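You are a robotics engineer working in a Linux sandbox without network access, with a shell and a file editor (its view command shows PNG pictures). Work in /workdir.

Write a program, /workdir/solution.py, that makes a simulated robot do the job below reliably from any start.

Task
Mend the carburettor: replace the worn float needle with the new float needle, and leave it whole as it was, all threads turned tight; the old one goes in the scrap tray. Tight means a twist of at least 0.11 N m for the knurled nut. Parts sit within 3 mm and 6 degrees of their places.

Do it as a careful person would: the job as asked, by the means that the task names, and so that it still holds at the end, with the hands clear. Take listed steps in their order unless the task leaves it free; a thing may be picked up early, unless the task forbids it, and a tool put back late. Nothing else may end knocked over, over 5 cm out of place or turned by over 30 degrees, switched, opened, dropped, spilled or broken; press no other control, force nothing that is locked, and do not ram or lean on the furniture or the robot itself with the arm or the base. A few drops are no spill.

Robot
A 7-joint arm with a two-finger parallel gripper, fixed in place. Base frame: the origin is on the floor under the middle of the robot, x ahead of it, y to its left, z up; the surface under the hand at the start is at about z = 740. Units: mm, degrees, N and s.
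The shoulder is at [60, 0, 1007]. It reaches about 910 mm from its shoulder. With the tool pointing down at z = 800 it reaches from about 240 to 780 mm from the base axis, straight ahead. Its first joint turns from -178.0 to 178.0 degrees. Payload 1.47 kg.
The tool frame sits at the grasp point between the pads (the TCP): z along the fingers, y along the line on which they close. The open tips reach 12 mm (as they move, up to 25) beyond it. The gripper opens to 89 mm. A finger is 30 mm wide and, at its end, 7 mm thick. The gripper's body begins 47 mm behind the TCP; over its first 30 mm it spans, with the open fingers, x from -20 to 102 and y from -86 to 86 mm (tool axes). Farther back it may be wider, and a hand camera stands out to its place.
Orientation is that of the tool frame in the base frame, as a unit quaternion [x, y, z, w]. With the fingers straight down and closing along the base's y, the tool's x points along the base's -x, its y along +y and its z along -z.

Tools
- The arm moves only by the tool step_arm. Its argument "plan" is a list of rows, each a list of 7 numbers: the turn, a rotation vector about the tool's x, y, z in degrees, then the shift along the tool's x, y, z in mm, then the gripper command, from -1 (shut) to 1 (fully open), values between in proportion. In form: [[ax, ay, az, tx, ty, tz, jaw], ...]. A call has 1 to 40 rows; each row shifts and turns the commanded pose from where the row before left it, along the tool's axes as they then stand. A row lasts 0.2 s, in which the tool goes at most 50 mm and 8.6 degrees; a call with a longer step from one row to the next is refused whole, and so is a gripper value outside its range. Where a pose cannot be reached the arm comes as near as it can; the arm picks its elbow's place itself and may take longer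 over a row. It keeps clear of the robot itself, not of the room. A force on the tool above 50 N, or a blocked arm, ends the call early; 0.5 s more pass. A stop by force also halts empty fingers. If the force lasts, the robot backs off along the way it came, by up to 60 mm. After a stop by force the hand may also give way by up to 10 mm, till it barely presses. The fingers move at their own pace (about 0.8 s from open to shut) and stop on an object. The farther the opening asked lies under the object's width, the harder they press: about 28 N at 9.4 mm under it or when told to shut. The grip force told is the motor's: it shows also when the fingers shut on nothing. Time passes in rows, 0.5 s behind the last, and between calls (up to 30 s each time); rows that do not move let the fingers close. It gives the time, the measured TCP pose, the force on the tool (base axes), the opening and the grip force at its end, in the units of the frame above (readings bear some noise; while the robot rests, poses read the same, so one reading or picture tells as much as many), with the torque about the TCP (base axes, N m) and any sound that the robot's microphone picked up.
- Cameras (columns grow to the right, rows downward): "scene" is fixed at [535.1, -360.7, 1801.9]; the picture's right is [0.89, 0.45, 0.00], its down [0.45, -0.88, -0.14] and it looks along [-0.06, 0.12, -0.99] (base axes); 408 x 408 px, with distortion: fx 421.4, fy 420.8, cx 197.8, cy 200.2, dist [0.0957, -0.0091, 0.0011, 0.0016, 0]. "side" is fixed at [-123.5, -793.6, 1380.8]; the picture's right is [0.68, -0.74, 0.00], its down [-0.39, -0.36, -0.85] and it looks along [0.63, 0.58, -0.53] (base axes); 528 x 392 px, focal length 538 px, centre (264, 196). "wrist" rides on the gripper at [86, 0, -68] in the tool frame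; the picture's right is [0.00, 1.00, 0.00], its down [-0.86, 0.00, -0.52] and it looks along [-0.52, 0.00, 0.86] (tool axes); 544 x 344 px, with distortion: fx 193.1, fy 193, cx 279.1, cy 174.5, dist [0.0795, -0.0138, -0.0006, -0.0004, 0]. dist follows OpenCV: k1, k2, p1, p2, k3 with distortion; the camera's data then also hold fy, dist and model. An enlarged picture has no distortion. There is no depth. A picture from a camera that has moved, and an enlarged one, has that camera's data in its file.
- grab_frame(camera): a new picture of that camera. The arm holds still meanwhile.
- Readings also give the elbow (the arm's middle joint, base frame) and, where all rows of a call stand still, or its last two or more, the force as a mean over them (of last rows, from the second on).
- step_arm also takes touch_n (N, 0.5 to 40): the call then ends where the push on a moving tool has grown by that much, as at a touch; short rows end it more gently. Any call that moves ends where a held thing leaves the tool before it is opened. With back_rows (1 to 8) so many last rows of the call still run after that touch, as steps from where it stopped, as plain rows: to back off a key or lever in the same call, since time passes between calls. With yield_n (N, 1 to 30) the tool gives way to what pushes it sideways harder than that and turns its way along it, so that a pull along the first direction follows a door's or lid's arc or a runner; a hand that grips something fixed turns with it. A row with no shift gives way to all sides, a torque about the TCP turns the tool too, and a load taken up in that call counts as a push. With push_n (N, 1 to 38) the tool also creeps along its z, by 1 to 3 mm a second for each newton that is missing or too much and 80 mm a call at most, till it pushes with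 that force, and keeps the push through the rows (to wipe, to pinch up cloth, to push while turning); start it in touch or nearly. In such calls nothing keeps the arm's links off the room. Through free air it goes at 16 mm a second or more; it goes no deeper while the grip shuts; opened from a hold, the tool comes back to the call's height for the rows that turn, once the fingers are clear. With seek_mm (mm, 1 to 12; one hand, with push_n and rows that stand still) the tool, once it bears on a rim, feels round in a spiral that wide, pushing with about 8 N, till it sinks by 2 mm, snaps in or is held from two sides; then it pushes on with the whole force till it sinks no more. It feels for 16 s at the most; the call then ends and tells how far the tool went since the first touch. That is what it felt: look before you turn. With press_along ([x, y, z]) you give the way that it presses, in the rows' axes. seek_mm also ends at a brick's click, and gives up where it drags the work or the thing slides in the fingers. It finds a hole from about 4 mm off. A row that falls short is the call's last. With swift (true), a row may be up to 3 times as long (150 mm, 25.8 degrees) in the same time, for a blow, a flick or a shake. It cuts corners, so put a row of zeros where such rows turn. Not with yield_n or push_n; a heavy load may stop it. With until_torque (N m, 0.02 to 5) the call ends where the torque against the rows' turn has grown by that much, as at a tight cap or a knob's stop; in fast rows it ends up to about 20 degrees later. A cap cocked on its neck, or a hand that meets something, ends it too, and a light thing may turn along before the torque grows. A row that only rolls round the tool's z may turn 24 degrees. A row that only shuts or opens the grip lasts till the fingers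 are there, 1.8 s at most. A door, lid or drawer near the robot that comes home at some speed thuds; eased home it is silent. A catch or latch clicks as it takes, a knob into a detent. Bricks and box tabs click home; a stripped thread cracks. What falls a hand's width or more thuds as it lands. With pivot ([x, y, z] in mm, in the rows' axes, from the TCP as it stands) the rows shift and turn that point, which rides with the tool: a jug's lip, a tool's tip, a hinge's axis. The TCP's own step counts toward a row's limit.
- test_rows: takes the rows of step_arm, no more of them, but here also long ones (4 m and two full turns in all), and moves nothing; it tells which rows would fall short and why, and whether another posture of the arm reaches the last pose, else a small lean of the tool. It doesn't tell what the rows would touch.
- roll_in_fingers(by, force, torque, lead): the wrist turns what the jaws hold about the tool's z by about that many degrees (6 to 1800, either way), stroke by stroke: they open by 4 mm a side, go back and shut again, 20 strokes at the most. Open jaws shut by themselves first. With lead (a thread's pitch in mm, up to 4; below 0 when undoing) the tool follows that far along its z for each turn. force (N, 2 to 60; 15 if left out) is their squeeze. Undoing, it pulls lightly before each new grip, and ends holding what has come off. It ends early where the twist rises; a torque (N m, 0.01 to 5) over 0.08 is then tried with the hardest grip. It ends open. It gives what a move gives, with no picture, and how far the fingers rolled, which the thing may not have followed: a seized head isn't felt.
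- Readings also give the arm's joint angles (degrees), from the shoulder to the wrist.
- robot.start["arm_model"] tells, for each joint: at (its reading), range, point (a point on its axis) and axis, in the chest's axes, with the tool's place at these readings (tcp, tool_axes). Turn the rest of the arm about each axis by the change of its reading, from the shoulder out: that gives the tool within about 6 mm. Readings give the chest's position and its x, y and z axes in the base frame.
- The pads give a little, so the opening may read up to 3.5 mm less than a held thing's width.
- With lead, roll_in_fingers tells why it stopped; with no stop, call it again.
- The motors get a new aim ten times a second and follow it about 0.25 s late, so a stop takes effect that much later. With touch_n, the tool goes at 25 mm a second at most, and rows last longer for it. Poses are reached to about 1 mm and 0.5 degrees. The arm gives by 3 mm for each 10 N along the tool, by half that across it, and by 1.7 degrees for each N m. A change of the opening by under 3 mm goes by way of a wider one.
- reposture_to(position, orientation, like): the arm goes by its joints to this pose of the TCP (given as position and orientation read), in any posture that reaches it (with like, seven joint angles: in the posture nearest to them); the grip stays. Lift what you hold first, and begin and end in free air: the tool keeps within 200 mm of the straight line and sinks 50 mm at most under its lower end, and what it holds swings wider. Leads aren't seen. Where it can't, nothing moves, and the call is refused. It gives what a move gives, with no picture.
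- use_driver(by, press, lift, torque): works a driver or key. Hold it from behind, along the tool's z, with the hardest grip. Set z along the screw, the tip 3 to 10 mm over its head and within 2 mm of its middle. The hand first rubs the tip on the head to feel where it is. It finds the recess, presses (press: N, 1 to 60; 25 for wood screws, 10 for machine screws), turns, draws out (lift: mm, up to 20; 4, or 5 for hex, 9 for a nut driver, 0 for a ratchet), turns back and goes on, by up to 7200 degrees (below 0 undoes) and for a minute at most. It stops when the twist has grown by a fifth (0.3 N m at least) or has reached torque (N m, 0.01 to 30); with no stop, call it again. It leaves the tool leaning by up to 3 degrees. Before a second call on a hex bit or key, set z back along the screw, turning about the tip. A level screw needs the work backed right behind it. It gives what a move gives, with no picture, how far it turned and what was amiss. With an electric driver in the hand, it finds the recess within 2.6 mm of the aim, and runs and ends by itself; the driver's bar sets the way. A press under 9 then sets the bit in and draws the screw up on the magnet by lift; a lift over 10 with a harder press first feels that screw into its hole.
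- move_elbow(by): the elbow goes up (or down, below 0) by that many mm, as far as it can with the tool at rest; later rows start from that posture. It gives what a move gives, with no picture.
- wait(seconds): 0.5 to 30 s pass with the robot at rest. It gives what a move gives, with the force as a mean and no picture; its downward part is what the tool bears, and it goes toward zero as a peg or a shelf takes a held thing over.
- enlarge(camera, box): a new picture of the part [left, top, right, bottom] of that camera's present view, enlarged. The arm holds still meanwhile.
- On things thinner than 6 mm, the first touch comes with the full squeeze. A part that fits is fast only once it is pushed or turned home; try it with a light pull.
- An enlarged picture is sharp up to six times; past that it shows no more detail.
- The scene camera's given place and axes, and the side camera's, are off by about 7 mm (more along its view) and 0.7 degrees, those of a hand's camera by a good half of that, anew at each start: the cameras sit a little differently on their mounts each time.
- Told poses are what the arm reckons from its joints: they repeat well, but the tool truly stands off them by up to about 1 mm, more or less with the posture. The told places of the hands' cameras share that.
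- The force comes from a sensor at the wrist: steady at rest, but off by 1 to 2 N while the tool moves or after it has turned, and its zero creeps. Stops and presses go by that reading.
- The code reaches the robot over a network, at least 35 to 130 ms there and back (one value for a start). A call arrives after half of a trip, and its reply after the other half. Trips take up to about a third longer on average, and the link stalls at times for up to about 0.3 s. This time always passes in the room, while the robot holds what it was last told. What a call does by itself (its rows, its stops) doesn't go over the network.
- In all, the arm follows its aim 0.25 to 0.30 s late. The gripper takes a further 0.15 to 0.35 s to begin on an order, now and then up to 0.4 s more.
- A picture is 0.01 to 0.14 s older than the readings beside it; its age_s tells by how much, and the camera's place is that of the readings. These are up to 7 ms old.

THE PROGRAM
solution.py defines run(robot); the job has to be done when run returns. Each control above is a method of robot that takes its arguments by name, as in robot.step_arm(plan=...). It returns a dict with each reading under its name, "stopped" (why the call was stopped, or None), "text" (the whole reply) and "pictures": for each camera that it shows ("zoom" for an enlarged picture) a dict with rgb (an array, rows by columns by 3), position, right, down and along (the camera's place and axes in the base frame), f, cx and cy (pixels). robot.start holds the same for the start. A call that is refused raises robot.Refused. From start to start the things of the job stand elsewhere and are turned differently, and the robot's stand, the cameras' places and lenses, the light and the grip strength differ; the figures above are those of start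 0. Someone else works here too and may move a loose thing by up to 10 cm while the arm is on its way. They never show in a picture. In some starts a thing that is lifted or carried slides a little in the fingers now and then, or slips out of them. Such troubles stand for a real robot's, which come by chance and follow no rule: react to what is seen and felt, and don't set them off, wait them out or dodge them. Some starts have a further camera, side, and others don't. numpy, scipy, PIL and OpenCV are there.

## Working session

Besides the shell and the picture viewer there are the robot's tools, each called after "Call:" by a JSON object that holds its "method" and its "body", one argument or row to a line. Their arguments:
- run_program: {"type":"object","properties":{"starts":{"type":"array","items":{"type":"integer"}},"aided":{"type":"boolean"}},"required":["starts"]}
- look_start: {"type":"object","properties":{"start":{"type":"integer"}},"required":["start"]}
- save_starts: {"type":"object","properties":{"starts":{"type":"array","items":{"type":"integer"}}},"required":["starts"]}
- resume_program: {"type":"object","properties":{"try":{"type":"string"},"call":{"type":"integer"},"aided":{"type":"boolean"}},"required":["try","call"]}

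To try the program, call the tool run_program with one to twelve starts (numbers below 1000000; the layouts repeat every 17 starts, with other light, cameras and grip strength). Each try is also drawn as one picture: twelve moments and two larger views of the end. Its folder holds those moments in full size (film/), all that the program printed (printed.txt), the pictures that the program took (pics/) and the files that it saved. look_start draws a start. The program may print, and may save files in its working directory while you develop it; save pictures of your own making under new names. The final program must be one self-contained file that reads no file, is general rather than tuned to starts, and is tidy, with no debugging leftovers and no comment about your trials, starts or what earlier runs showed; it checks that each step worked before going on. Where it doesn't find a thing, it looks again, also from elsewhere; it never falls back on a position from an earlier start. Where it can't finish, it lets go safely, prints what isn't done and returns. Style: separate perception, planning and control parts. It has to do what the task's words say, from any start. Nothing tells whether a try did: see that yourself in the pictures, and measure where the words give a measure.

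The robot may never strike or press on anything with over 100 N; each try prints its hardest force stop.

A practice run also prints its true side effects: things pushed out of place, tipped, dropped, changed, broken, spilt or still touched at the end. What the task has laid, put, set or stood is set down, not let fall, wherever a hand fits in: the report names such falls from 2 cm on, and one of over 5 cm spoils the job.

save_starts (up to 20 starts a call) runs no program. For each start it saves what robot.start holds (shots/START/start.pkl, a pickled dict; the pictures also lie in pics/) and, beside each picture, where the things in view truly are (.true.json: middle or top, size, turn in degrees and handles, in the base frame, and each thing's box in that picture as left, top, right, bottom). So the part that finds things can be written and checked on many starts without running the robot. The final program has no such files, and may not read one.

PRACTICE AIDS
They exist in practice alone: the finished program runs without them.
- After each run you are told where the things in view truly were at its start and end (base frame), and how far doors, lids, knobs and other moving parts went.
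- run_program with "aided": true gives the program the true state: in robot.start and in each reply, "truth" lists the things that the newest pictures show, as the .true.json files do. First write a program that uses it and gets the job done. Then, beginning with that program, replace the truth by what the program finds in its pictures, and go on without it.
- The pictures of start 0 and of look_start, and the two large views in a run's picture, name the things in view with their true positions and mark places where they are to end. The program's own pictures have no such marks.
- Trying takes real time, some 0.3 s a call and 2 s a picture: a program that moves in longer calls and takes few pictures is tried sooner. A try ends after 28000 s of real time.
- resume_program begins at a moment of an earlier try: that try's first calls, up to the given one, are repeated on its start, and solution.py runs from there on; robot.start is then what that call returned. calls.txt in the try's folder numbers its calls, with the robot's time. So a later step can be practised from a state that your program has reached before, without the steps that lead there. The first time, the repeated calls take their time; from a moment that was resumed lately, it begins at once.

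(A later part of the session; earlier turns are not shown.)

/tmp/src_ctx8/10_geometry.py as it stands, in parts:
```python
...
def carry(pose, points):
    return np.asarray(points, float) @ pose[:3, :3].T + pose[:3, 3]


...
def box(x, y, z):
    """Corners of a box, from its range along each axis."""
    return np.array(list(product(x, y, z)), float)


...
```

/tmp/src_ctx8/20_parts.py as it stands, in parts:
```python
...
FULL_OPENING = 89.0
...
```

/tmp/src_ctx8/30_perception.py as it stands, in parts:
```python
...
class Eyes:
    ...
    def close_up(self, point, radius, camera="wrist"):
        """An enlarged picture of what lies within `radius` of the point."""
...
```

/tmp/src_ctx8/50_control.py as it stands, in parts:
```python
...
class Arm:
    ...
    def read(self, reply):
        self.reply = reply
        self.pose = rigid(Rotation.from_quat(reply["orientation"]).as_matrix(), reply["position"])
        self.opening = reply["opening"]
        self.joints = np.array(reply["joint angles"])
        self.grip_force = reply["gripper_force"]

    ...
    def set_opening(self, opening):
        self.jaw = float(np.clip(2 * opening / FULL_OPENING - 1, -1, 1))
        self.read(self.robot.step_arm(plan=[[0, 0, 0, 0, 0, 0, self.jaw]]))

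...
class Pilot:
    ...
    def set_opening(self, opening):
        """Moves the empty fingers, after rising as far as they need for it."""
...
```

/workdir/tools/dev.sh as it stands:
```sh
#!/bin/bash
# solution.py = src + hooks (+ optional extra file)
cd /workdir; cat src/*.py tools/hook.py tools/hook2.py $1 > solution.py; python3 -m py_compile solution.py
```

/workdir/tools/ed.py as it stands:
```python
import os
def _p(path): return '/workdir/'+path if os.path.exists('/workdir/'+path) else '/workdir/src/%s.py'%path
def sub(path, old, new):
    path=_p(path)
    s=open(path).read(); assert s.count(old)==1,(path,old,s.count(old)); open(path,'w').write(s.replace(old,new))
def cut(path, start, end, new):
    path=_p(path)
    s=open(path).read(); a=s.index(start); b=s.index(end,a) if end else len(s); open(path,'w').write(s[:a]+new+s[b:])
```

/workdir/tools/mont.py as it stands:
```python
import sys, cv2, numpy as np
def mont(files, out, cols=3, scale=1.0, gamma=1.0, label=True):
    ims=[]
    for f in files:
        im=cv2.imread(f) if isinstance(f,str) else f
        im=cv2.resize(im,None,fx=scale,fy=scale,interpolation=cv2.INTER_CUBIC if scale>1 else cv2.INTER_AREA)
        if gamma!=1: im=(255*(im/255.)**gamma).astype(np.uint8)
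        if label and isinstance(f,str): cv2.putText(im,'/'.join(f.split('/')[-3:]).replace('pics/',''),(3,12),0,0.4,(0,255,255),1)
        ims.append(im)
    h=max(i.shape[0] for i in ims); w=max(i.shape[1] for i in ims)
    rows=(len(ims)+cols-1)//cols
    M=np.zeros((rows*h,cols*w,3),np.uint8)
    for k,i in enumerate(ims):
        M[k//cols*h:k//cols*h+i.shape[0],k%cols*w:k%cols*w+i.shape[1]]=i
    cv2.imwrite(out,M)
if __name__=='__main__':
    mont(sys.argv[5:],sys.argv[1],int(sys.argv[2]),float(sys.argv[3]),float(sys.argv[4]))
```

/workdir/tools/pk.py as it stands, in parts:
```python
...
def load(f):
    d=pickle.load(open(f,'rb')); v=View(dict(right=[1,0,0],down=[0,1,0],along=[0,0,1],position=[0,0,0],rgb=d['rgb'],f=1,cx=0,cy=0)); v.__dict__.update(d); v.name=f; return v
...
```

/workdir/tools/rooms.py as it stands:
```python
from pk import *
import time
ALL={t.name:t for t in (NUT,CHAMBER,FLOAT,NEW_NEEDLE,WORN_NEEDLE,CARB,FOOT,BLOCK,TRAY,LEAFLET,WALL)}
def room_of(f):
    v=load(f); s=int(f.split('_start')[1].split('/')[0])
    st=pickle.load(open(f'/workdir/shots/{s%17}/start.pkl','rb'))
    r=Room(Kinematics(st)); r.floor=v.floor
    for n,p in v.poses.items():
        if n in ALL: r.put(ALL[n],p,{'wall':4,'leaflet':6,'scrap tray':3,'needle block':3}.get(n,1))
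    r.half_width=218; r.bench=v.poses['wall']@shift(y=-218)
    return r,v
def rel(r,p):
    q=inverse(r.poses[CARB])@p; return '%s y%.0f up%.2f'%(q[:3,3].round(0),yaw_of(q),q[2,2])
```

```bash
cd /workdir && cat tools/pk.py | head -30; sed -n '/^def finger_shape/,/^[a-zA-Z]/p' src/2*.py; cat > /tmp/m.py <<'E'
import sys,pickle,glob,cv2,numpy as np
sys.path.insert(0,'/workdir')
ns={}; exec(''.join(open(f).read() for f in sorted(glob.glob('/workdir/src/*.py'))),ns)
ims=[]
for f in sorted(glob.glob('/workdir/runs/037_start185/d0*spot*')):
    d=pickle.load(open(f,'rb')); v=ns['View'].__new__(ns['View']); v.__dict__.update({k:d[k] for k in('pose','rgb','size','focal','centre','dist','hand','opening')})
    im=v.rgb.copy(); im[v.hidden]=(0.6*im[v.hidden]+(100,0,0)).astype(np.uint8); ims.append(cv2.resize(im,(340,215))); print(f[-24:],v.opening)
cv2.imwrite('/tmp/a.png',np.vstack([np.hstack(ims[i:i+4]) for i in range(0,12,4)])[...,::-1])
E
python3 /tmp/m.py | sed -n '1p;5p;9p'
```

```text
import glob,pickle,sys,cv2,numpy as np
sys.path.insert(0,'/workdir/tools')
from mont import mont
exec(''.join(open(f).read() for f in sorted(glob.glob('/workdir/src/*.py'))))
np.set_printoptions(precision=2,suppress=True,linewidth=200)
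def load(f):
    d=pickle.load(open(f,'rb')); v=View(dict(right=[1,0,0],down=[0,1,0],along=[0,0,1],position=[0,0,0],rgb=d['rgb'],f=1,cx=0,cy=0)); v.__dict__.update(d); v.name=f; return v
def bgr(v,g=0.8,label=True):
    im=(255*(v.rgb[...,::-1]/255.)**g).astype(np.uint8)
    if label: cv2.putText(im,v.name.replace('/workdir/','').replace('runs/','').replace('.pkl',''),(3,12),0,0.45,(0,255,255),1)
    return im
def tpose(t): return upright((*t['centre'][:2],t['foot_top_z'][0]),t['yaw'])
def draw(v,solids,pose,im=None,col=(0,0,255),k=1):
    if im is None: im=cv2.resize(bgr(v),None,fx=k,fy=k,interpolation=cv2.INTER_CUBIC)
    r=rim_of(v,solids,pose,4)
    for p in r.pixels: cv2.circle(im,tuple(np.rint(((p+.5)*k-.5)*8).astype(int)),int(2*k+2),col,-1,cv2.LINE_AA,3)
    return im
def views(s,tag): return [load(f) for f in sorted(glob.glob(f'/workdir/v/s{s}/d*_{tag}.pkl'))]
def truth(s): return load(sorted(glob.glob(f'/workdir/v/s{s}/d*.pkl'))[-1]).truth
def carb_of(s):
    c=truth(s)['float chamber']; return upright((*c['centre'][:2],740),c['yaw'])
if __name__=='__main__':
    mont([bgr(load(f)) for f in sys.argv[4:]],sys.argv[1],int(sys.argv[2]),float(sys.argv[3]))
def finger_shape(opening, cue=None):
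    half, tip = opening / 2, tip_reach(opening)

    def slab(width, inner, outer, start, end, radius):
        flat = rounded((-width, width), (tip - start, tip - end), (half + inner, half + outer), radius, 4)
        return flat[:, [0, 2, 1]]

    return mirrored([Solid(slab(14.5, 0, 2.5, 33, 1.4, 2.2), cue), Solid(slab(16, 2, 6.9, 35, 0.7, 2.7), cue),
                     Solid(slab(8, 6, 13.9, 45, 10.7, 1), cue), Solid(slab(17, -2, 30, 70, 29, 1), None)])


def needle_shape(cue, body, tip):
/d010_spot_newneedle.pkl 70.0
/d018_spot_newneedle.pkl 19.9
/d041_spot_newneedle.pkl 19.9
```

View /tmp/a.png

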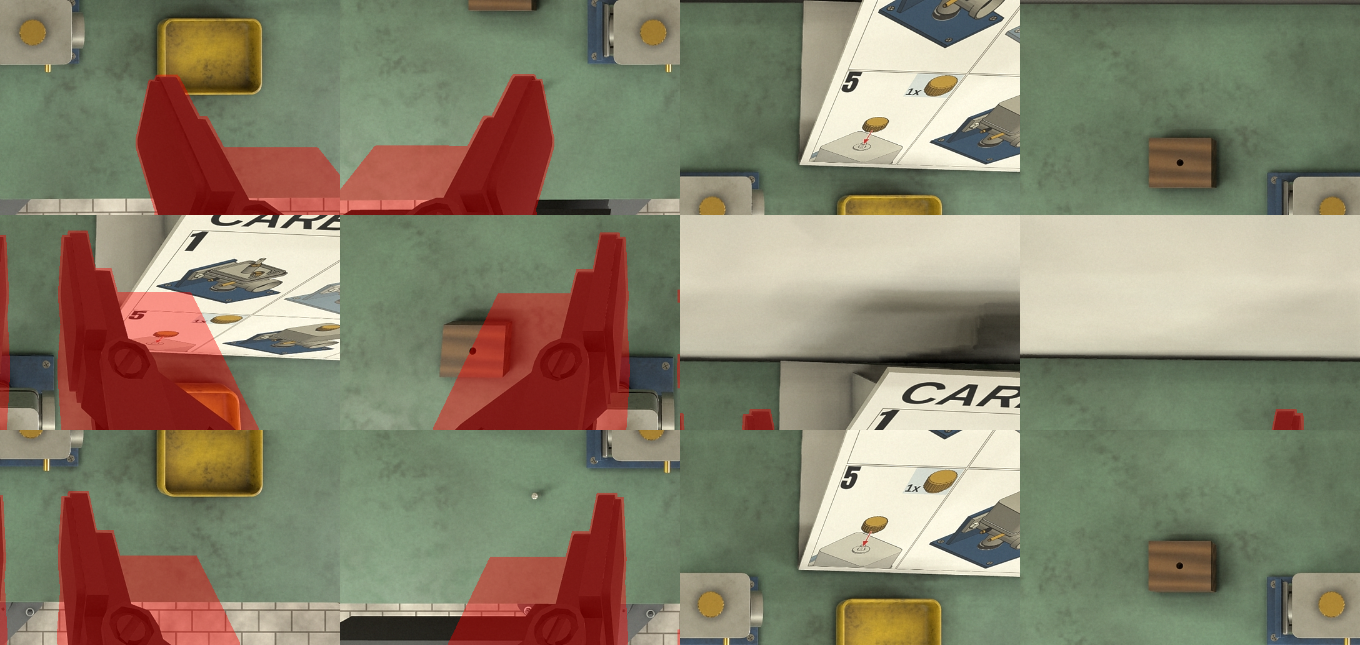

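```bash
cd /workdir && python3 - <<'E'
import sys; sys.path.insert(0,'tools')
from ed import sub
sub('52_scout','''        """The likeliest places of a part, as the camera sees them from high up."""
''','''        """The likeliest places of a part, as the camera sees them from high up, past wide and narrow fingers."""
''')
sub('52_scout','''        tiles = [self.eyes.close_up(point, 125) for point in carry(below, box((-105, 105), (-170, 170), [0]))]
''','''        tiles = []
        for opening in (FULL_OPENING, 20):
            self.arm.set_opening(opening)
            tiles += [self.eyes.close_up(point, 125) for point in carry(below, box((-105, 105), (-170, 170), [0]))]
''')
E
cut -c1-175 runs/037_start183/said.txt | sed -n '3,200p' | grep -v "slide_in\|note_loose\|measure\|feel_floor"
```

```text
[20 t17] spot new needle 0.49 [ 67.1 -24.6   3.5] y105 up0.00
[34 t56] recognise new needle 0.58 [ 66.3 -25.5   3.9] y101 up0.00  true tilt None next 0.44/1 d017
[38 t64] confirm nut 0.65 [  0.1   0.2 107.7] y0 up1.00  d019
[100 t184] undo done range 180
[104 t192] lower nut [-150.   -30.     0.4] y135 up1.00 yaw 135 tilt 0 short -0.5
[112 t202] recognise nut 0.70 [-149.9  -31.2    0.6] y44 up1.00  true tilt None next 0.54/-1 d022
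[116 t210] confirm chamber 0.54 [ 0.5  0.6 72.3] y0 up1.00  d024
[121 t222] take chamber yaw -180 tilt 0 op 58.1
[125 t231] lower chamber [-240.   -75.     0.4] y-45 up1.00 yaw 135 tilt 0 short 0.5
[133 t242] recognise chamber 0.61 [-240.2  -75.6    0.2] y135 up1.00  true tilt None next 0.49/-1 d027
[137 t251] confirm float 0.46 [-0.3 -0.7 70.8] y1 up1.00  d029
[142 t262] take float yaw -180 tilt 0 op 44.8
[147 t272] lower float [-315.     0.     0.4] y-45 up1.00 yaw 135 tilt 0 short 1.0
[153 t280] recognise float 0.59 [-314.8    0.     0.3] y-45 up1.00  true tilt None next 0.38/-1 d032
[162 t300] confirm worn needle 0.80 [15.7  0.2 72.6] y0 up1.00  d037
[168 t311] take worn needle yaw 0 tilt 0 op 6.8
[171 t320] lower worn needle [197.7 -29.8   4.4] y-30 up1.00 yaw -30 tilt 0 short 0.5
[182 t340] recognise worn needle 0.62 [197.2 -29.1   4.3] y45 up1.00  true tilt None next 0.35/0 d042
[186 t348] recognise new needle 0.58 [ 66.3 -25.5   3.9] y102 up0.00  true tilt None next 0.45/1 d044
[193 t365] take new needle yaw 12 tilt 0 op 20.1
[196 t376] lower new needle [-152.6 -114.7    3.9] y75 up0.00 yaw -15 tilt 0 short -0.2
[202 t386] recognise new needle 0.61 [-152.1 -114.4    3.8] y74 up0.00  true tilt None next 0.33/0 d046
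[206 t393] recognise chamber 0.62 [-240.4  -75.6    0.1] y135 up1.00  true tilt None next 0.49/-1 d048
[211 t405] take chamber yaw 135 tilt 0 op 58.1
[214 t410] recover done
[218 t416] recognise chamber 0.40 [-207.7 -164.8   35.5] y89 up0.00  true tilt None next 0.38/0 d050
[222 t424] recognise chamber 0.38 [-299.5 -158.6   35.4] y18 up0.00  true tilt None next 0.36/1 d052
[230 t430] spot chamber 0.52 [-309.2 -154.    35.4] y15 up0.00 | 0.13 [ 13.2 -12.   35.4] y-75 up0.00 | 0.10 [ -17.6 -184.8   35.4] y45 up0.00
[234 t440] recognise chamber 0.52 [-309.6 -163.9   35.2] y-73 up-1.00  true tilt None next 0.51/1 d061
[239 t452] take chamber yaw -163 tilt -20 op 69.9
[245 t468] lower chamber [-379.5  118.1   29.4] y165 up0.00 yaw 75 tilt 70 short -0.4
[251 t479] recognise chamber 0.62 [-371.2  147.6   29.3] y-15 up0.00  true tilt None next 0.62/0 d064
[258 t503] take chamber yaw -105 tilt -0 op 69.9
[263 t512] lower chamber [-252.4 -102.4   29.4] y135 up0.00 yaw -135 tilt 0 short -1.4
[269 t521] recognise chamber 0.58 [-253.6 -103.    29.5] y135 up0.00  true tilt None next 0.58/0 d067
[274 t533] take chamber yaw 45 tilt -20 op 69.9
[279 t544] lower chamber [-240.   -90.     0.4] y105 up1.00 yaw 15 tilt 70 short -0.1
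[285 t555] recognise chamber 0.63 [-239.1  -89.8    0.3] y105 up1.00  true tilt None next 0.52/-1 d070
[290 t565] take chamber yaw 105 tilt 0 op 58.1
[295 t578] lower chamber [ 0.  0. 72.] y0 up1.00 yaw 0 tilt 0 short 1.0
[301 t586] confirm chamber 0.54 [-0.5  1.6 72.1] y0 up1.00  d073
[305 t594] recognise new needle 0.64 [-152.2 -114.9    4. ] y76 up0.00  true tilt None next 0.42/0 d075
[311 t609] take new needle yaw 76 tilt 0 op 6.8
[314 t619] lower new needle [-24.    0.  105.1] y15 up1.00 yaw 15 tilt 90 short -0.2
[320 t630] confirm new needle 0.48 [-24.3  -0.  105.3] y15 up1.00  d077
[325 t642] take new needle yaw 105 tilt 0 op 6.8
[328 t650] lower new needle [-210.   -30.     0.4] y75 up1.00 yaw 75 tilt 0 short 0.1
[334 t658] recognise new needle 0.54 [-210.   -30.3    0.4] y44 up1.00  true tilt None next 0.19/0 d079
[338 t667] confirm chamber 0.55 [-0.1 -0.  71.9] y0 up1.00  d081
[343 t680] take chamber yaw 0 tilt 0 op 58.1
[348 t691] lower chamber [-375.   -90.     0.4] y-15 up1.00 yaw -15 tilt 0 short -0.8
[355 t701] recognise chamber 0.63 [-375.7  -90.2    0.2] y165 up1.00  true tilt None next 0.51/-1 d084
[361 t711] recognise new needle 0.55 [-209.9  -30.3    0.3] y44 up1.00  true tilt None next 0.19/0 d086
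[366 t725] take new needle yaw 29 tilt 0 op 7.2
[368 t732] tip_astray 0.42  d088
[371 t738] lower new needle [16.1  0.  72. ] y0 up1.00 yaw 0 tilt 0 short 0.6
[378 t747] confirm new needle 0.66 [15.8  0.3 72.7] y0 up1.00  d089
[383 t757] recognise float 0.58 [-314.8   -0.2    0.4] y-45 up1.00  true tilt None next 0.35/-1 d091
[388 t770] take float yaw 135 tilt 0 op 44.8
[393 t782] lower float [ 0.  0. 72.] y0 up1.00 yaw -180 tilt 0 short 0.0
[399 t791] confirm float 0.47 [-0.7 -0.6 71.4] y1 up1.00  d094
[404 t801] recognise chamber 0.63 [-375.7  -90.5    0.2] y165 up1.00  true tilt None next 0.50/-1 d096
[409 t812] take chamber yaw 165 tilt 0 op 58.1
[412 t816] recover done
[418 t824] recognise chamber 0.60 [-388.  -116.1    0.4] y-157 up1.00  true tilt None next 0.48/-1 d098
[422 t834] confirm float 0.45 [-1.  -0.6 71.5] y1 up1.00  d100
[427 t847] take chamber yaw -157 tilt 0 op 58.1
[432 t859] lower chamber [ 0.  0. 72.] y0 up1.00 yaw -180 tilt 0 short 0.2
[438 t868] confirm chamber 0.54 [ 0.6 -0.5 71.7] y0 up1.00  d103
[442 t875] recognise nut 0.68 [-150.   -31.2    0.4] y43 up1.00  true tilt None next 0.54/-1 d105
[447 t886] take nut yaw -167 tilt 0 op 22.0
[452 t894] lower nut [  0.   0. 113.] y175 up1.00 yaw 175 tilt 0 short 0.6
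[454 t899] start_thread done range 180
[508 t1006] do_up done range 180
[512 t1012] confirm nut 0.64 [ -0.4   0.1 107.7] y0 up1.00  d108
[513 t1014] END cpu 57 j3max 44 j7max 155
```

```bash
cd /workdir && grep "^21[0-4] \|^40[89] \|^41[0-2] " runs/037_start183/log.txt | cut -c1-150; grep "^24[6-9] " runs/037_start179/log.txt | cut -c1-150; sed -n '/^def confirm/,/^def is_seat/p' src/32_outline.py | head -70; cat tools/slips.py | head -40; python3 tools/slips.py 03[3-7]_
```

```text
210 t404 step_arm set_opening<squeeze<take<g n1 {} p[229.5 448.5 769.3] a[89.9  0. ] F[-0.4  0.2  0.2] T[-0.03, -0.07, 0.0] op58.1 g28 j[ 10.7 -15.5] 
211 t405 step_arm follow<feel<lift<take n6 {'touch_n': 12.0} p[229.2 447.9 799.6] a[89.9  0. ] F[ 0.4  0.  -0.7] T[-0.03, 0.06, 0.0] op58.1 g28 j[ 11.
212 t408 step_arm follow<go<try_travel<g n18 {} p[232.6 447.5 892. ] a[90.  -0.1] F[ 2.2 -0.7 -0.5] T[0.08, 0.21, -0.01] op45.6 g0 j[ 13.6 -19.2] stop
213 t408 step_arm set_opening<release<recover<g n1 {} p[230.  448.2 891.9] a[90.2  0. ] F[ 0.1 -0.2  0. ] T[0.04, 0.01, -0.01] op45.6 g0 j[ 13.8 -19.4
214 t410 step_arm follow<go<release<recover n3 {} p[230.2 448.2 922.3] a[90.2  0. ] F[ 0.2 -0.4 -0.1] T[0.06, 0.03, 0.0] op45.6 g0 j[ 14.1 -19.9] 
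408 t810 step_arm set_opening<squeeze<take<g n1 {} p[122.8 531.9 769.2] a[120.3  -0.2] F[ 0.1 -0.4  0.6] T[-0.06, 0.01, 0.01] op58.1 g28 j[ 26.9 -22.2
409 t812 step_arm follow<feel<lift<take n6 {'touch_n': 12.0} p[122.8 532.2 798.9] a[120.3  -0.1] F[ 0.1  0.1 -0.8] T[-0.01, 0.0, -0.01] op58.1 g28 j[ 
410 t814 step_arm follow<go<try_travel<g n22 {} p[123.4 532.  890.8] a[120.3  -0.1] F[ 0.1 -0.2  0.3] T[0.03, 0.02, 0.0] op46.0 g0 j[ 33.  -28.1] stop
411 t815 step_arm set_opening<release<recover<g n1 {} p[123.5 532.1 890.9] a[120.3  -0.1] F[-0.1  0.   0.2] T[0.01, -0.02, -0.01] op46.0 g0 j[ 33.  -2
412 t816 step_arm follow<go<release<recover n4 {} p[122.6 532.  921.2] a[120.3  -0.1] F[ 0.  -0.4  0.1] T[0.06, 0.0, -0.02] op46.0 g0 j[ 33.9 -29.2] 
246 t475 step_arm set_opening<squeeze<take<g n1 {} p[375.3  80.8 768.5] a[60.2  0. ] F[-0.1  0.   0.4] T[0.01, 0.01, 0.0] op58.0 g27 j[  5.4 -45.8] 
247 t477 step_arm follow<feel<lift<take n6 {'touch_n': 12.0} p[375.5  81.  799.1] a[60.2  0. ] F[ 0.  -0.1 -1.1] T[0.01, 0.0, 0.0] op58.0 g27 j[  5.3 
248 t480 step_arm follow<go<try_travel<g n20 {} p[382.6   3.2 890.5] a[67.6  0.2] F[ 0.  -0.3  0.3] T[0.02, 0.0, 0.0] op46.0 g0 j[ -3.2 -65.9] stopped
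249 t480 step_arm set_opening<release<recover<g n1 {} p[382.8   4.7 890.5] a[67.6  0.2] F[0. 0. 0.] T[0.01, 0.0, -0.01] op46.0 g0 j[ -3.  -65.8] 
def confirm(views, thing, pose):
    """The thing's pose by its edges alone, where it is expected on another thing, in a list; or none."""
    lean = 3 if thing.period else 0
    fit = fit_outline([(view, against("grey", thing.shape)) for view in views], pose, (3, 3, 2, lean, lean, lean))
    return [Fit(fit.pose, fit.support + 0.1)] if fit.support > 0.42 else []


def askew(views, thing, pose):
    """The pose of a big part that lies crookedly on the carburettor."""
    middle = shift(*thing.middle)
    sights = [(view, moved(inverse(middle), against("grey", thing.shape))) for view in views]
    starts = [shift(*carry(pose, thing.middle) + (0, 0, 6)) @ attitude for attitude in attitudes_of(thing, UPRIGHT)]
    fit = likeliest(fit_outline(sights, start, (10, 10, 6, 10, 10, 8)) for start in starts)
    fit = fit_outline(sights, fit.pose, (3, 3, 3, 5, 5, 3))
    return Fit(fit.pose @ inverse(middle), fit.support + 0.08)


def is_plausible(views, thing, pose):
    """Nut and chamber are plain on top; their hollow sides, and the open bowl, are full of edges."""
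    if not thing.lid:
        return True
    length, width, boss, top = thing.lid
    x, y = np.mgrid[-length:length + 1, -width:width + 1]
    doubt = 0.0
    for view, (height, facing) in product(views, ((top, 1), (0, -1))):
        towards = carry(inverse(pose), place_of(view.pose)) - (0, 0, height)
        if facing * towards[2] > 0.1 * np.linalg.norm(towards):
            smooth = cv2.blur(view.logs[..., :2].mean(2), (max(3, int(view.pixels_per_mm(place_of(pose)))),) * 2)
            shades = view.lookup(smooth, view.project(carry(pose, np.dstack([x, y, np.full(x.shape, height)]))))
            slopes = np.hypot(*np.gradient(shades))
            doubt += facing * ((slopes[np.hypot(x, y) >= boss] > 0.035).mean() - 0.22)
    return doubt <= 0


def is_seat_filled(views, seat):
import sys; sys.path.insert(0,'/workdir/tools')
from rooms import *
import re
for run in sorted(glob.glob('/workdir/runs/0[123]*_start*')):
    try: L=open(run+'/log.txt').read().split('\n')
    except OSError: continue
    if len(sys.argv)>1 and not any(a in run for a in sys.argv[1:]): continue
    C=None
    for i,l in enumerate(L):
        if 'left the tool' in l and not l.startswith('   #'):
            if C is None:
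                C=load(sorted(glob.glob(run+'/d*.pkl'))[-1]).poses['carburettor']
            P=lambda l:carry(inverse(C),np.array(re.search(r' p\[(.*?)\]',l).group(1).split(),float))
            prev=[k for k in L[:i] if not k.startswith('   #')][-1]
            what=[k for k in L[:i] if re.search(r'# (take|undo)',k)][-1]
            name=re.search(r'take (.*?) yaw',what).group(1) if 'take' in what else 'nut*'
            nxt=[k for k in L[i:] if re.search(r'# (recognise|confirm) '+name.strip('*')+r' 0\.[4-9]',k)]
            res=re.search(r'\[.*?\] y\S+ up\S+',nxt[0]).group(0) if nxt else 'LOST'
            print(run[14:],name,'from',P(prev).round(0),'at',P(l).round(0),re.search(r'row \d+',l).group(0),re.search(r' n\d+',l).group(0),'->',res)
```

```bash
cd /workdir && python3 tools/slips.py 02 03 | cut -c1-150
```

```text
022_start3 new needle from [ 35. -98.  66.] at [ 24.   0. 149.] row 15  n17 -> [ 63.1 -40.8   3.6] y6 up0.00
022_start3 chamber from [ 43. -26.  97.] at [ 47. -19. 132.] row 3  n18 -> [284.  -93.2  35.1] y73 up0.00
022_start3 new needle from [-23.   7. 173.] at [  35. -100.   98.] row 13  n15 -> [  92.3 -146.9    3.5] y139 up0.00
022_start6 float from [-34. 116.  63.] at [-25.  73. 154.] row 10  n15 -> [-29.1 119.   -0.4] y46 up1.00
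022_start6 float from [-33. 114.  63.] at [-21.  64. 155.] row 11  n16 -> [-27.6 119.3  -0.5] y47 up1.00
023_start10 new needle from [-99.  62.  55.] at [-98.  62. 158.] row 16  n40 -> [-107.7   75.     3.9] y-49 up0.00
023_start12 chamber from [-165.  -73.   59.] at [-139.  -64.  152.] row 9  n16 -> [-163.2  -74.6   -0.1] y162 up1.00
024_start16 nut* from [  1.  -1. 169.] at [ -30. -122.   76.] row 12  n14 -> [ -24.8 -124.8    0.2] y43 up1.00
024_start16 nut from [ -30. -122.   58.] at [ -29. -118.   81.] row 3  n28 -> [ -29.7 -121.6    0.2] y48 up1.00
024_start16 nut from [  5.  -1. 191.] at [ -28. -122.  131.] row 11  n15 -> LOST
024_start2 new needle from [ 60. -97.  66.] at [ 61. -94. 102.] row 3  n24 -> [  59.7 -105.9    0.2] y90 up1.00
024_start3 nut* from [ -0.   0. 168.] at [  0.   0. 168.] row 1  n14 -> [ -0.1   0.2 112.7] y-0 up1.00
024_start3 nut from [ -30. -120.   57.] at [ -30. -119.  171.] row 8  n31 -> [ -30.5 -135.2    0.1] y45 up1.00
025_start101 nut from [ -30. -120.   56.] at [ -29. -116.  170.] row 9  n31 -> [ -30.5 -136.5   -0.3] y42 up1.00
026_start108 chamber from [-164.  -75.   59.] at [-165.  -73.   73.] row 3  n16 -> [-165.8  -67.5    0. ] y134 up1.00
026_start110 float from [ -7.   0. 156.] at [-291. -109.   63.] row 20  n20 -> [-285.6 -103.    -0.1] y45 up1.00
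026_start114 chamber from [ -0.  -0. 151.] at [-165.  -75.   71.] row 14  n16 -> [-107.6  -21.5   34.5] y-32 up-1.00
026_start116 new needle from [-108.    3.   56.] at [-108.    3.  154.] row 25  n40 -> [-115.1  -30.9    4.1] y76 up0.00
029_start116 nut* from [ -0.  -1. 168.] at [  30. -121.  169.] row 8  n14 -> [  9.  -80.1   0.6] y43 up1.00
029_start116 nut from [ -44. -135.   58.] at [-19. -58. 170.] row 13  n18 -> LOST
029_start120 nut* from [ -0.   1. 169.] at [  7. -27. 169.] row 3  n14 -> [-0.3 50.  10.8] y88 up0.00
029_start120 new needle from [-32. -98.  66.] at [ 18. -11. 151.] row 19  n25 -> [  0.  -41.2   3.2] y-106 up0.00
029_start121 new needle from [ 59. -99.  68.] at [ 41. -45. 150.] row 13  n23 -> [ 58.2 -82.3   0.3] y89 up1.00
029_start121 chamber from [-29. 134.  60.] at [-29. 134. 150.] row 7  n14 -> [-17.8 130.    0. ] y149 up1.00
029_start121 chamber from [-31. 135.  59.] at [-30. 136.  62.] row 2  n14 -> [-29.3 135.2   0.2] y149 up1.00
031_start133 new needle from [ -9. -10. 132.] at [ -9.  -9. 163.] row 3  n3 -> LOST
031_start133 new needle from [-10. -10. 132.] at [-11. -10. 161.] row 3  n3 -> LOST
031_start133 new needle from [-10. -10. 132.] at [-13.  -8. 162.] row 3  n3 -> LOST
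031_start133 new needle from [-10.  -9. 132.] at [-11.  -8. 165.] row 3  n3 -> LOST
031_start133 new needle from [-12. -13. 143.] at [-13. -14. 160.] row 4  n5 -> LOST
031_start133 new needle from [ -9. -11. 133.] at [ -9.  -9. 165.] row 3  n3 -> LOST
031_start133 new needle from [-11. -11. 138.] at [-12.  -8. 169.] row 5  n5 -> LOST
031_start133 new needle from [-11. -11. 138.] at [-11.  -9. 165.] row 5  n5 -> LOST
031_start135 nut from [-135. -104.   57.] at [-134. -104.   58.] row 1  n15 -> [-134.1 -104.6   -0.2] y43 up1.00
031_start135 nut from [-134. -105.   56.] at [-134. -103.   59.] row 1  n20 -> [-132.7 -104.6   -0.2] y43 up1.00
031_start136 chamber from [-257.  -73.   65.] at [-190.  -76.  102.] row 8  n39 -> [-317.2  -71.5   28.9] y-96 up0.00
031_start136 nut from [-245.    8.   58.] at [-245.    8.   58.] row 2  n17 -> [-249.8   -5.9   14.4] y-97 up-1.00
031_start137 nut from [-150.  -31.   57.] at [-152.  -28.   87.] row 3  n15 -> [-150.4  -31.6   -0. ] y47 up1.00Traceback (most recent call last):
  File "/workdir/tools/slips.py", line 15, in <module>
    what=[k for k in L[:i] if re.search(r'# (take|undo)',k)][-1]
         ~~~~~~~~~~~~~~~~~~~~~~~~~~~~~~~~~~~~~~~~~~~~~~~~~~~^^^^
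IndexError: list index out of range
```

```bash
cd /workdir && python3 tools/slips.py 033_ 036_ 037_ | cut -c1-150; grep -n "^def \|^class " src/10_geometry.py | tr '\n' ' '; grep "^3[5-9][0-9] " runs/036_start164/log.txt | cut -c1-140 | head -12; tail -5 runs/036_start164/printed.txt | cut -c1-250
```

```text
033_start158 new needle from [-173.  139.   66.] at [-107.   95.  150.] row 10  n40 -> [-208.6  101.9    3.7] y60 up0.00
036_start164 nut from [-212.  -29.   57.] at [-46.  -7. 170.] row 24  n30 -> LOST
036_start165 nut from [-149.  -30.   57.] at [-150.  -31.  170.] row 8  n33 -> [-155.9  -34.5   10.5] y29 up0.00
036_start170 nut* from [ -1.   1. 168.] at [-150.  -30.   57.] row 15  n15 -> [-250.3   34.4    0.7] y94 up1.00
036_start170 nut from [-251.   34.   58.] at [-251.   36.   61.] row 2  n18 -> [-247.6    8.4   11.6] y102 up0.00
037_start179 chamber from [-316.  -29.   59.] at [-238.  -22.  150.] row 11  n20 -> [-452.5   60.    34.8] y-24 up-1.00
037_start183 chamber from [-240.  -76.   59.] at [-238.  -74.  152.] row 8  n18 -> [-207.7 -164.8   35.5] y89 up0.00
037_start183 chamber from [-375.  -91.   59.] at [-375.  -91.  151.] row 7  n22 -> [-388.  -116.1    0.4] y-157 up1.00
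5:def wrap(angle, period=360.0): 9:def rigid(rotation=np.eye(3), position=(0, 0, 0)): 16:def shift(x=0.0, y=0.0, z=0.0): 20:def turn(axis, angle): 24:def upright(position, yaw=0.0): 28:def inverse(pose): 32:def carry(pose, points): 36:def place_of(pose): 40:def bearing(vector): 44:def yaw_of(pose): 48:def is_upright(pose): 52:def angle_between(one, other): 56:def distance(one, other): 60:def between(one, other, share): 67:def hand_pose(position, yaw, tilt=0.0): 72:def hand_angles(pose): 78:def box(x, y, z): 83:def rounded(x, y, z, radius, count=6): 94:def lathed(*profile, at=(0, 0), count=32): 100:def skin(corners, spacing): 108:def pebble(x, y, z, radius): [247 t473] step_arm STOPPED: stopped in row 24: the held thing left the tool; the commanded pose is now the measured one
Trying again: the arm stopped: stopped in row 24: the held thing left the tool; the commanded pose is now the measured one.
Stopped: the nut is nowhere to be seen. Not done: screw the nut tight.
[343 t610] END cpu 59 j3max 62 j7max 162
```

```bash
cd /workdir && tools/dev.sh
```

```text
(no output)
```

Call:
{"method": "run_program", "body": {
  "starts": [186,187,188,189,190,191,192,193,194,195,196,202]
}}

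```text
start 186: the program ran to its end; ended at 622 s after 325 calls; force stops 0; side effects: none; picture: runs/038_start186/film.png
truly, at the start (base frame, mm): new float needle middle [415.0, 378.0, 750.0], turned -26.0 degrees; float chamber middle [559.0, 297.0, 829.0], turned -45.0 degrees; knurled nut middle [559.0, 297.0, 854.0], turned -45.0 degrees; carb scrap top [642.0, 371.0, 744.0], turned 54.0 degrees; needle block middle [474.0, 453.0, 750.0], turned -45.0 degrees; scrap tray middle [642.0, 371.0, 752.0], turned 54.0 degrees
truly, at the end (base frame, mm): float chamber middle [559.0, 297.0, 829.0], turned -45.0 degrees; knurled nut middle [559.0, 297.0, 854.0], turned 61.0 degrees; worn float needle middle [640.0, 371.0, 754.0], turned -6.0 degrees; carb scrap top [642.0, 371.0, 744.0], turned 54.0 degrees; scrap tray middle [642.0, 371.0, 752.0], turned 54.0 degrees; needle block middle [474.0, 453.0, 750.0], turned -45.0 degrees; carburettor leaflet middle [877.0, 142.0, 873.0], turned -50.0 degrees
[325 t622] END cpu 29 j3max 41 j7max 137

start 187: the program ran to its end; ended at 636 s after 349 calls; force stops 0; side effects: none; picture: runs/038_start187/film.png
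truly, at the start (base frame, mm): float chamber middle [455.0, -135.0, 829.0], turned -90.0 degrees; knurled nut middle [455.0, -135.0, 854.0], turned -90.0 degrees; carb scrap top [550.0, -158.0, 744.0], turned -91.0 degrees; needle block middle [505.0, 35.0, 750.0], turned -90.0 degrees
truly, at the end (base frame, mm): float chamber middle [455.0, -134.0, 829.0], turned -90.0 degrees; knurled nut middle [455.0, -135.0, 854.0], turned 15.0 degrees; worn float needle middle [551.0, -157.0, 754.0], turned -121.0 degrees; carb scrap top [550.0, -158.0, 744.0], turned -91.0 degrees; scrap tray middle [550.0, -158.0, 752.0], turned -91.0 degrees; needle block middle [505.0, 35.0, 750.0], turned -90.0 degrees; carburettor leaflet middle [585.0, -465.0, 873.0], turned -93.0 degrees
[131 t237] step_arm STOPPED: stopped in row 20: the held thing left the tool; the commanded pose is now the measured one
Trying again: the arm stopped: stopped in row 20: the held thing left the tool; the commanded pose is now the measured one.
[349 t636] END cpu 29 j3max 59 j7max 146

start 188: the program ran to its end; ended at 723 s after 370 calls; force stops 0; side effects: none; picture: runs/038_start188/film.png
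truly, at the start (base frame, mm): new float needle middle [412.0, 259.0, 743.0], turned -162.0 degrees; float chamber middle [453.0, 332.0, 829.0], turned -45.0 degrees; knurled nut middle [453.0, 332.0, 854.0], turned -45.0 degrees; carb scrap top [573.0, 170.0, 744.0], turned -45.0 degrees; needle block middle [368.0, 488.0, 750.0], turned -45.0 degrees; scrap tray middle [573.0, 170.0, 752.0], turned -45.0 degrees
truly, at the end (base frame, mm): float chamber middle [453.0, 332.0, 829.0], turned -45.0 degrees; knurled nut middle [453.0, 332.0, 854.0], turned -120.0 degrees; worn float needle middle [571.0, 169.0, 754.0], turned -75.0 degrees; carb scrap top [573.0, 170.0, 744.0], turned -45.0 degrees; needle block middle [368.0, 488.0, 750.0], turned -45.0 degrees; scrap tray middle [573.0, 170.0, 752.0], turned -45.0 degrees; carburettor leaflet middle [794.0, 172.0, 873.0], turned -45.0 degrees
[370 t723] END cpu 37 j3max 43 j7max 142

start 189: the program ran to its end; ended at 731 s after 378 calls; force stops 0; side effects: none; picture: runs/038_start189/film.png
truly, at the start (base frame, mm): new float needle middle [459.0, 144.0, 743.0], turned 106.0 degrees; float chamber middle [455.0, -85.0, 829.0], turned -90.0 degrees; knurled nut middle [455.0, -85.0, 854.0], turned -90.0 degrees; carb scrap top [425.0, -285.0, 744.0], turned -90.0 degrees; needle block middle [505.0, 85.0, 750.0], turned -90.0 degrees
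truly, at the end (base frame, mm): float chamber middle [456.0, -85.0, 829.0], turned -90.0 degrees; knurled nut middle [455.0, -85.0, 854.0], turned 25.0 degrees; worn float needle middle [427.0, -285.0, 754.0], turned -120.0 degrees; carb scrap top [425.0, -285.0, 744.0], turned -90.0 degrees; needle block middle [505.0, 85.0, 750.0], turned -90.0 degrees; scrap tray middle [425.0, -285.0, 752.0], turned -90.0 degrees; carburettor leaflet middle [597.0, -386.0, 873.0], turned -91.0 degrees
[378 t731] END cpu 37 j3max 54 j7max 167

start 190: the program ran to its end; ended at 637 s after 335 calls; force stops 0; side effects: none; picture: runs/038_start190/film.png
truly, at the start (base frame, mm): new float needle middle [472.0, 432.0, 750.0], turned -162.0 degrees; float chamber middle [523.0, 191.0, 829.0], turned -45.0 degrees; knurled nut middle [523.0, 191.0, 854.0], turned -45.0 degrees; carb scrap top [578.0, 289.0, 744.0], turned 62.0 degrees; needle block middle [438.0, 346.0, 750.0], turned -45.0 degrees; scrap tray middle [578.0, 289.0, 752.0], turned 62.0 degrees
truly, at the end (base frame, mm): new float needle middle [534.0, 180.0, 822.0], turned 176.0 degrees; float chamber middle [523.0, 191.0, 829.0], turned -45.0 degrees; knurled nut middle [523.0, 191.0, 854.0], turned -105.0 degrees; worn float needle middle [577.0, 289.0, 754.0], turned -88.0 degrees; carb scrap top [578.0, 289.0, 744.0], turned 62.0 degrees; scrap tray middle [578.0, 289.0, 752.0], turned 62.0 degrees; needle block middle [438.0, 346.0, 750.0], turned -45.0 degrees; carburettor leaflet middle [804.0, -32.0, 873.0], turned -62.0 degrees
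[335 t637] END cpu 29 j3max 38 j7max 132

start 191: the program ran to its end; ended at 722 s after 356 calls; force stops 0; side effects: none; picture: runs/038_start191/film.png
truly, at the start (base frame, mm): new float needle middle [414.0, -184.0, 743.0], turned -89.0 degrees; float chamber middle [455.0, -85.0, 829.0], turned -90.0 degrees; knurled nut middle [455.0, -85.0, 854.0], turned -90.0 degrees; carb scrap top [425.0, -285.0, 744.0], turned -90.0 degrees; needle block middle [505.0, 85.0, 750.0], turned -90.0 degrees; scrap tray middle [425.0, -285.0, 752.0], turned -90.0 degrees
truly, at the end (base frame, mm): float chamber middle [455.0, -85.0, 829.0], turned -90.0 degrees; knurled nut middle [455.0, -85.0, 854.0], turned -158.0 degrees; worn float needle middle [428.0, -284.0, 754.0], turned -121.0 degrees; carb scrap top [425.0, -285.0, 744.0], turned -90.0 degrees; needle block middle [505.0, 85.0, 750.0], turned -90.0 degrees; scrap tray middle [425.0, -285.0, 752.0], turned -90.0 degrees; carburettor leaflet middle [591.0, -412.0, 873.0], turned -89.0 degrees
[356 t722] END cpu 35 j3max 52 j7max 164

start 192: the program ran to its end; ended at 619 s after 326 calls; force stops 0; side effects: none; picture: runs/038_start192/film.png
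truly, at the start (base frame, mm): float chamber middle [405.0, -185.0, 829.0], turned -90.0 degrees; knurled nut middle [405.0, -185.0, 854.0], turned -90.0 degrees; carb scrap top [375.0, -385.0, 744.0], turned -90.0 degrees; needle block middle [455.0, -15.0, 750.0], turned -90.0 degrees; scrap tray middle [375.0, -385.0, 752.0], turned -90.0 degrees
truly, at the end (base frame, mm): float chamber middle [405.0, -185.0, 829.0], turned -90.0 degrees; knurled nut middle [405.0, -185.0, 854.0], turned -177.0 degrees; worn float needle middle [375.0, -385.0, 754.0], turned -120.0 degrees; carb scrap top [375.0, -385.0, 744.0], turned -90.0 degrees; needle block middle [455.0, -15.0, 750.0], turned -90.0 degrees; scrap tray middle [375.0, -385.0, 752.0], turned -90.0 degrees; carburettor leaflet middle [541.0, -519.0, 873.0], turned -90.0 degrees
[326 t618] END cpu 29 j3max 66 j7max 152

start 193: the program ran to its end; ended at 620 s after 327 calls; force stops 0; side effects: none; picture: runs/038_start193/film.png
truly, at the start (base frame, mm): new float needle middle [437.0, 229.0, 750.0], turned -99.0 degrees; float chamber middle [488.0, 297.0, 829.0], turned -45.0 degrees; knurled nut middle [488.0, 297.0, 854.0], turned -45.0 degrees; carb scrap top [608.0, 134.0, 744.0], turned -45.0 degrees; scrap tray middle [608.0, 134.0, 752.0], turned -45.0 degrees; carburettor leaflet middle [822.0, 152.0, 873.0], turned -45.0 degrees; needle block middle [403.0, 453.0, 750.0], turned -45.0 degrees
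truly, at the end (base frame, mm): float chamber middle [488.0, 297.0, 829.0], turned -45.0 degrees; knurled nut middle [488.0, 297.0, 854.0], turned -109.0 degrees; worn float needle middle [610.0, 135.0, 754.0], turned -75.0 degrees; carb scrap top [608.0, 134.0, 744.0], turned -45.0 degrees; needle block middle [403.0, 453.0, 750.0], turned -45.0 degrees; scrap tray middle [608.0, 134.0, 752.0], turned -45.0 degrees; carburettor leaflet middle [822.0, 152.0, 873.0], turned -45.0 degrees
[327 t620] END cpu 29 j3max 59 j7max 141

start 194: the program ran to its end; ended at 660 s after 354 calls; force stops 0; side effects: none; picture: runs/038_start194/film.png
truly, at the start (base frame, mm): new float needle middle [499.0, 173.0, 750.0], turned -126.0 degrees; float chamber middle [453.0, 262.0, 829.0], turned -45.0 degrees; knurled nut middle [453.0, 262.0, 854.0], turned -45.0 degrees; carb scrap top [516.0, 362.0, 744.0], turned -138.0 degrees; carburettor leaflet middle [729.0, 145.0, 873.0], turned -46.0 degrees
truly, at the end (base frame, mm): float chamber middle [453.0, 262.0, 829.0], turned -46.0 degrees; knurled nut middle [453.0, 262.0, 854.0], turned -16.0 degrees; worn float needle middle [518.0, 362.0, 754.0], turned 12.0 degrees; carb scrap top [516.0, 362.0, 744.0], turned -138.0 degrees; scrap tray middle [516.0, 362.0, 752.0], turned -138.0 degrees; needle block middle [368.0, 417.0, 750.0], turned -45.0 degrees; carburettor leaflet middle [729.0, 145.0, 873.0], turned -46.0 degrees
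[354 t660] END cpu 28 j3max 56 j7max 168

start 195: the program ran to its end; ended at 793 s after 392 calls; force stops 0; side effects: none; picture: runs/038_start195/film.png
truly, at the start (base frame, mm): new float needle middle [403.0, 307.0, 750.0], turned -21.0 degrees; float chamber middle [488.0, 297.0, 829.0], turned -45.0 degrees; knurled nut middle [488.0, 297.0, 854.0], turned -45.0 degrees; carb scrap top [552.0, 380.0, 744.0], turned -149.0 degrees; needle block middle [403.0, 453.0, 750.0], turned -45.0 degrees
truly, at the end (base frame, mm): new float needle middle [499.0, 286.0, 822.0], turned 91.0 degrees; float chamber middle [488.0, 297.0, 829.0], turned -45.0 degrees; knurled nut middle [488.0, 297.0, 854.0], turned -30.0 degrees; worn float needle middle [552.0, 379.0, 754.0], turned 31.0 degrees; carb scrap top [552.0, 380.0, 744.0], turned -149.0 degrees; scrap tray middle [552.0, 380.0, 752.0], turned -149.0 degrees; needle block middle [403.0, 453.0, 750.0], turned -45.0 degrees; carburettor leaflet middle [710.0, 112.0, 873.0], turned -63.0 degrees
[392 t792] END cpu 32 j3max 46 j7max 151

start 196: the program ran to its end; ended at 683 s after 374 calls; force stops 0; side effects: none; picture: runs/038_start196/film.png
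truly, at the start (base frame, mm): float chamber middle [405.0, -235.0, 829.0], turned -90.0 degrees; knurled nut middle [405.0, -235.0, 854.0], turned -90.0 degrees; carb scrap top [375.0, -435.0, 744.0], turned -90.0 degrees; scrap tray middle [375.0, -435.0, 752.0], turned -90.0 degrees; needle block middle [455.0, -65.0, 750.0], turned -90.0 degrees
truly, at the end (base frame, mm): float chamber middle [405.0, -235.0, 829.0], turned -91.0 degrees; knurled nut middle [405.0, -235.0, 854.0], turned 24.0 degrees; worn float needle middle [376.0, -436.0, 754.0], turned -120.0 degrees; carb scrap top [375.0, -435.0, 744.0], turned -90.0 degrees; needle block middle [455.0, -65.0, 750.0], turned -90.0 degrees; scrap tray middle [375.0, -435.0, 752.0], turned -90.0 degrees; carburettor leaflet middle [549.0, -580.0, 873.0], turned -90.0 degrees
[253 t465] step_arm STOPPED: stopped in row 1: the held thing left the tool; the commanded pose is now the measured one
Trying again: the arm stopped: stopped in row 1: the held thing left the tool; the commanded pose is now the measured one.
[374 t684] END cpu 31 j3max 75 j7max 141

start 202: the program ran to its end; ended at 850 s after 455 calls; force stops 0; side effects: none; picture: runs/038_start202/film.png
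truly, at the start (base frame, mm): new float needle middle [334.0, -54.0, 750.0], turned -119.0 degrees; float chamber middle [405.0, -185.0, 829.0], turned -90.0 degrees; knurled nut middle [405.0, -185.0, 854.0], turned -90.0 degrees; carb scrap top [375.0, -385.0, 744.0], turned -90.0 degrees; scrap tray middle [375.0, -385.0, 752.0], turned -90.0 degrees
truly, at the end (base frame, mm): float chamber middle [405.0, -185.0, 829.0], turned 90.0 degrees; knurled nut middle [405.0, -185.0, 854.0], turned 2.0 degrees; worn float needle middle [375.0, -383.0, 754.0], turned -144.0 degrees; carb scrap top [375.0, -385.0, 744.0], turned -90.0 degrees; needle block middle [455.0, -15.0, 750.0], turned -90.0 degrees; scrap tray middle [375.0, -385.0, 752.0], turned -90.0 degrees; carburettor leaflet middle [543.0, -500.0, 873.0], turned -92.0 degrees
[249 t454] step_arm STOPPED: stopped in row 13: the held thing left the tool; the commanded pose is now the measured one
Trying again: the arm stopped: stopped in row 13: the held thing left the tool; the commanded pose is now the measured one.
[330 t612] step_arm STOPPED: stopped in row 1: the held thing left the tool; the commanded pose is now the measured one
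Trying again: the arm stopped: stopped in row 1: the held thing left the tool; the commanded pose is now the measured one.
Trying again: the fingers have not closed on the chamber.
[455 t850] END cpu 43 j3max 67 j7max 163
```

```bash
cd /workdir && python3 tools/rep.py 038 && python3 tools/slips.py 038_ && grep -n "chamber\|RAISE" runs/038_start202/said.txt | cut -c1-160 | tail -32; grep -h -m1 "spot new needle" runs/038_start*/said.txt | cut -d' ' -f6- | tr '\n' ';'
```

```text
== 186 L16 325 t622 | 26:spot | END cpu 29 j3max 41 j7max 137 
== 187 L0 349 t636 | 26:spot | 131:!try_travel: row 20: held thing left tool | 202:short new needle 4.2 | END cpu 29 j3max 59 j7max 146 
== 188 L1 370 t723 | 26:spot | new needle up0.00 | END cpu 37 j3max 43 j7max 142 
== 189 L2 378 t731 | 26:spot | new needle up0.00 | 316:short nut 2.7 | END cpu 37 j3max 54 j7max 167 
== 190 L3 335 t637 | 26:spot | 201:short new needle 3.2 | 205:short new needle 4.6 | END cpu 29 j3max 38 j7max 132 
== 191 L4 356 t722 | 26:spot | new needle up0.00 | END cpu 35 j3max 52 j7max 164 
== 192 L5 326 t618 | 26:spot | END cpu 29 j3max 66 j7max 152 
== 193 L6 327 t620 | 26:spot | END cpu 29 j3max 59 j7max 141 
== 194 L7 354 t660 | 26:spot | END cpu 28 j3max 56 j7max 168 
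== 195 L8 392 t792 | 26:spot | END cpu 32 j3max 46 j7max 151 
== 196 L9 374 t684 | 26:spot | c.47 | 253:!try_travel: row 1: held thing left tool | c.47 | 272:short chamber 11.1 | 276:short chamber 11.4 | 280:short chamber 12.1 | 284:short chamber 12.5 | END cpu 31 j3max 75 j7max 141 
== 202 L15 455 t850 | 26:spot | 249:!try_travel: row 13: held thing left tool | r.00 | 269:spot | chamber up-1.00 | chamber up0.00 | 330:!try_travel: row 1: held thing left tool | 346:!take:fingers have not closed on chamber | END cpu 43 j3max 67 j7max 163 
038_start187 chamber from [  0.   0. 151.] at [-300.  -14.   59.] row 20  n20 -> [-299.6  -25.    -0.4] y150 up1.00
038_start196 chamber from [-315.  -28.   59.] at [-316.  -27.   60.] row 1  n20 -> [-315.4  -28.2    0.1] y150 up1.00
038_start202 chamber from [-345.   16.   60.] at [-199.    9.  152.] row 13  n21 -> [-470.4   36.7   34.8] y-10 up-1.00
038_start202 chamber from [-346.   17.   60.] at [-346.   17.   60.] row 1  n21 -> [-345.9   16.6    0.3] y90 up1.00
12:[129 t219] confirm chamber 0.59 [ 0.3 -0.2 72. ] y0 up1.00  d028
13:[134 t231] take chamber yaw -180 tilt 0 op 58.0
14:[136 t236] slide_in_hand chamber 0.49 shift [-0.3 -0.  -0. ]  d030
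15:[138 t240] lower chamber [-345.    15.     0.2] y-30 up1.00 yaw 150 tilt 0 short -0.2
16:[144 t249] recognise chamber 0.65 [-345.1   15.5    0.1] y150 up1.00  true tilt None next 0.52/-1 d031
38:[243 t439] recognise chamber 0.65 [-344.9   15.4    0.1] y150 up1.00  true tilt None next 0.53/-1 d058
39:[248 t450] take chamber yaw 150 tilt 0 op 58.0
41:[249 t454] RAISE in try_travel Mishap('the arm stopped: stopped in row 13: the held thing left the tool; the commanded pose is now the measured one')
43:[255 t463] recognise chamber 0.00   true tilt None next - d060
45:[269 t472] spot chamber 0.54 [-468.3   37.9    0.2] y180 up1.00 | 0.50 [79.6 40.1 35.2] y90 up0.00 | 0.48 [-476.7 -186.6   35.2] y90 up0.00
46:[277 t486] recognise chamber 0.66 [-470.4   36.7   34.8] y-10 up-1.00  true tilt None next 0.62/1 d073
48:[287 t514] take chamber yaw -100 tilt -20 op 70.0
49:[290 t526] slide_in_hand chamber 0.63 shift [-0.3  0.   0.5]  d077
50:[292 t531] lower chamber [-362.5   15.    29.2] y90 up0.00 yaw -0 tilt 70 short 0.0
51:[298 t541] recognise chamber 0.61 [-362.5   16.7   29. ] y90 up0.00  true tilt None next 0.61/0 d078
53:[309 t565] take chamber yaw -0 tilt -20 op 70.0
54:[311 t569] slide_in_hand chamber 0.49 shift [ 0.7  0.  -0.6]  d082
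55:[313 t574] lower chamber [-345.    15.     0.2] y90 up1.00 yaw -0 tilt 70 short -0.9
56:[319 t584] recognise chamber 0.63 [-345.6   16.2    0.4] y90 up1.00  true tilt None next 0.51/-1 d083
58:[329 t611] take chamber yaw -90 tilt 0 op 46.4
60:[330 t612] RAISE in try_travel Mishap('the arm stopped: stopped in row 1: the held thing left the tool; the commanded pose is now the measured one')
62:[336 t620] recognise chamber 0.64 [-345.9   16.6    0.3] y90 up1.00  true tilt None next 0.51/-1 d087
64:[346 t641] RAISE in take Mishap('the fingers have not closed on the chamber')
66:[352 t649] recognise chamber 0.62 [-335.6  -48.     0.2] y-104 up1.00  true tilt None next 0.49/-1 d091
67:[356 t656] recognise chamber 0.63 [-335.6  -48.     0.1] y-104 up1.00  true tilt None next 0.51/-1 d093
69:[365 t678] take chamber yaw 76 tilt 0 op 58.0
70:[367 t682] slide_in_hand chamber 0.46 shift [0.2 0.  0.3]  d097
71:[370 t689] lower chamber [ 0.  0. 72.] y0 up1.00 yaw 0 tilt 0 short 0.6
72:[376 t698] confirm chamber 0.55 [ 0.6  0.  71.9] y-0 up1.00  d098
0.73 [-157.2  -42.9    0. ] y45 up1.00;0.81 [-238.8   93.9    0. ] y90 up1.00;0.54 [ 17.6 -76.5   0. ] y45 up1.00;0.63 [-219.    -1.5    0. ] y90 up1.00;0.82 [-205.8  132.3    0. ] y45 up1.00;0.64 [ 98.2 -30.    3.5] y-90 up0.00;0.82 [-165.2  133.1    0. ] y90 up1.00;0.75 [ 12.  -83.2   0. ] y45 up1.00;0.74 [ 95.2 -28.7   0. ] y45 up1.00;0.69 [-66.3 -52.4   0. ] y45 up1.00;0.78 [-250.3   37.5    0. ] y90 up1.00;0.75 [-129.6  -70.     0. ] y90 up1.00;
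```

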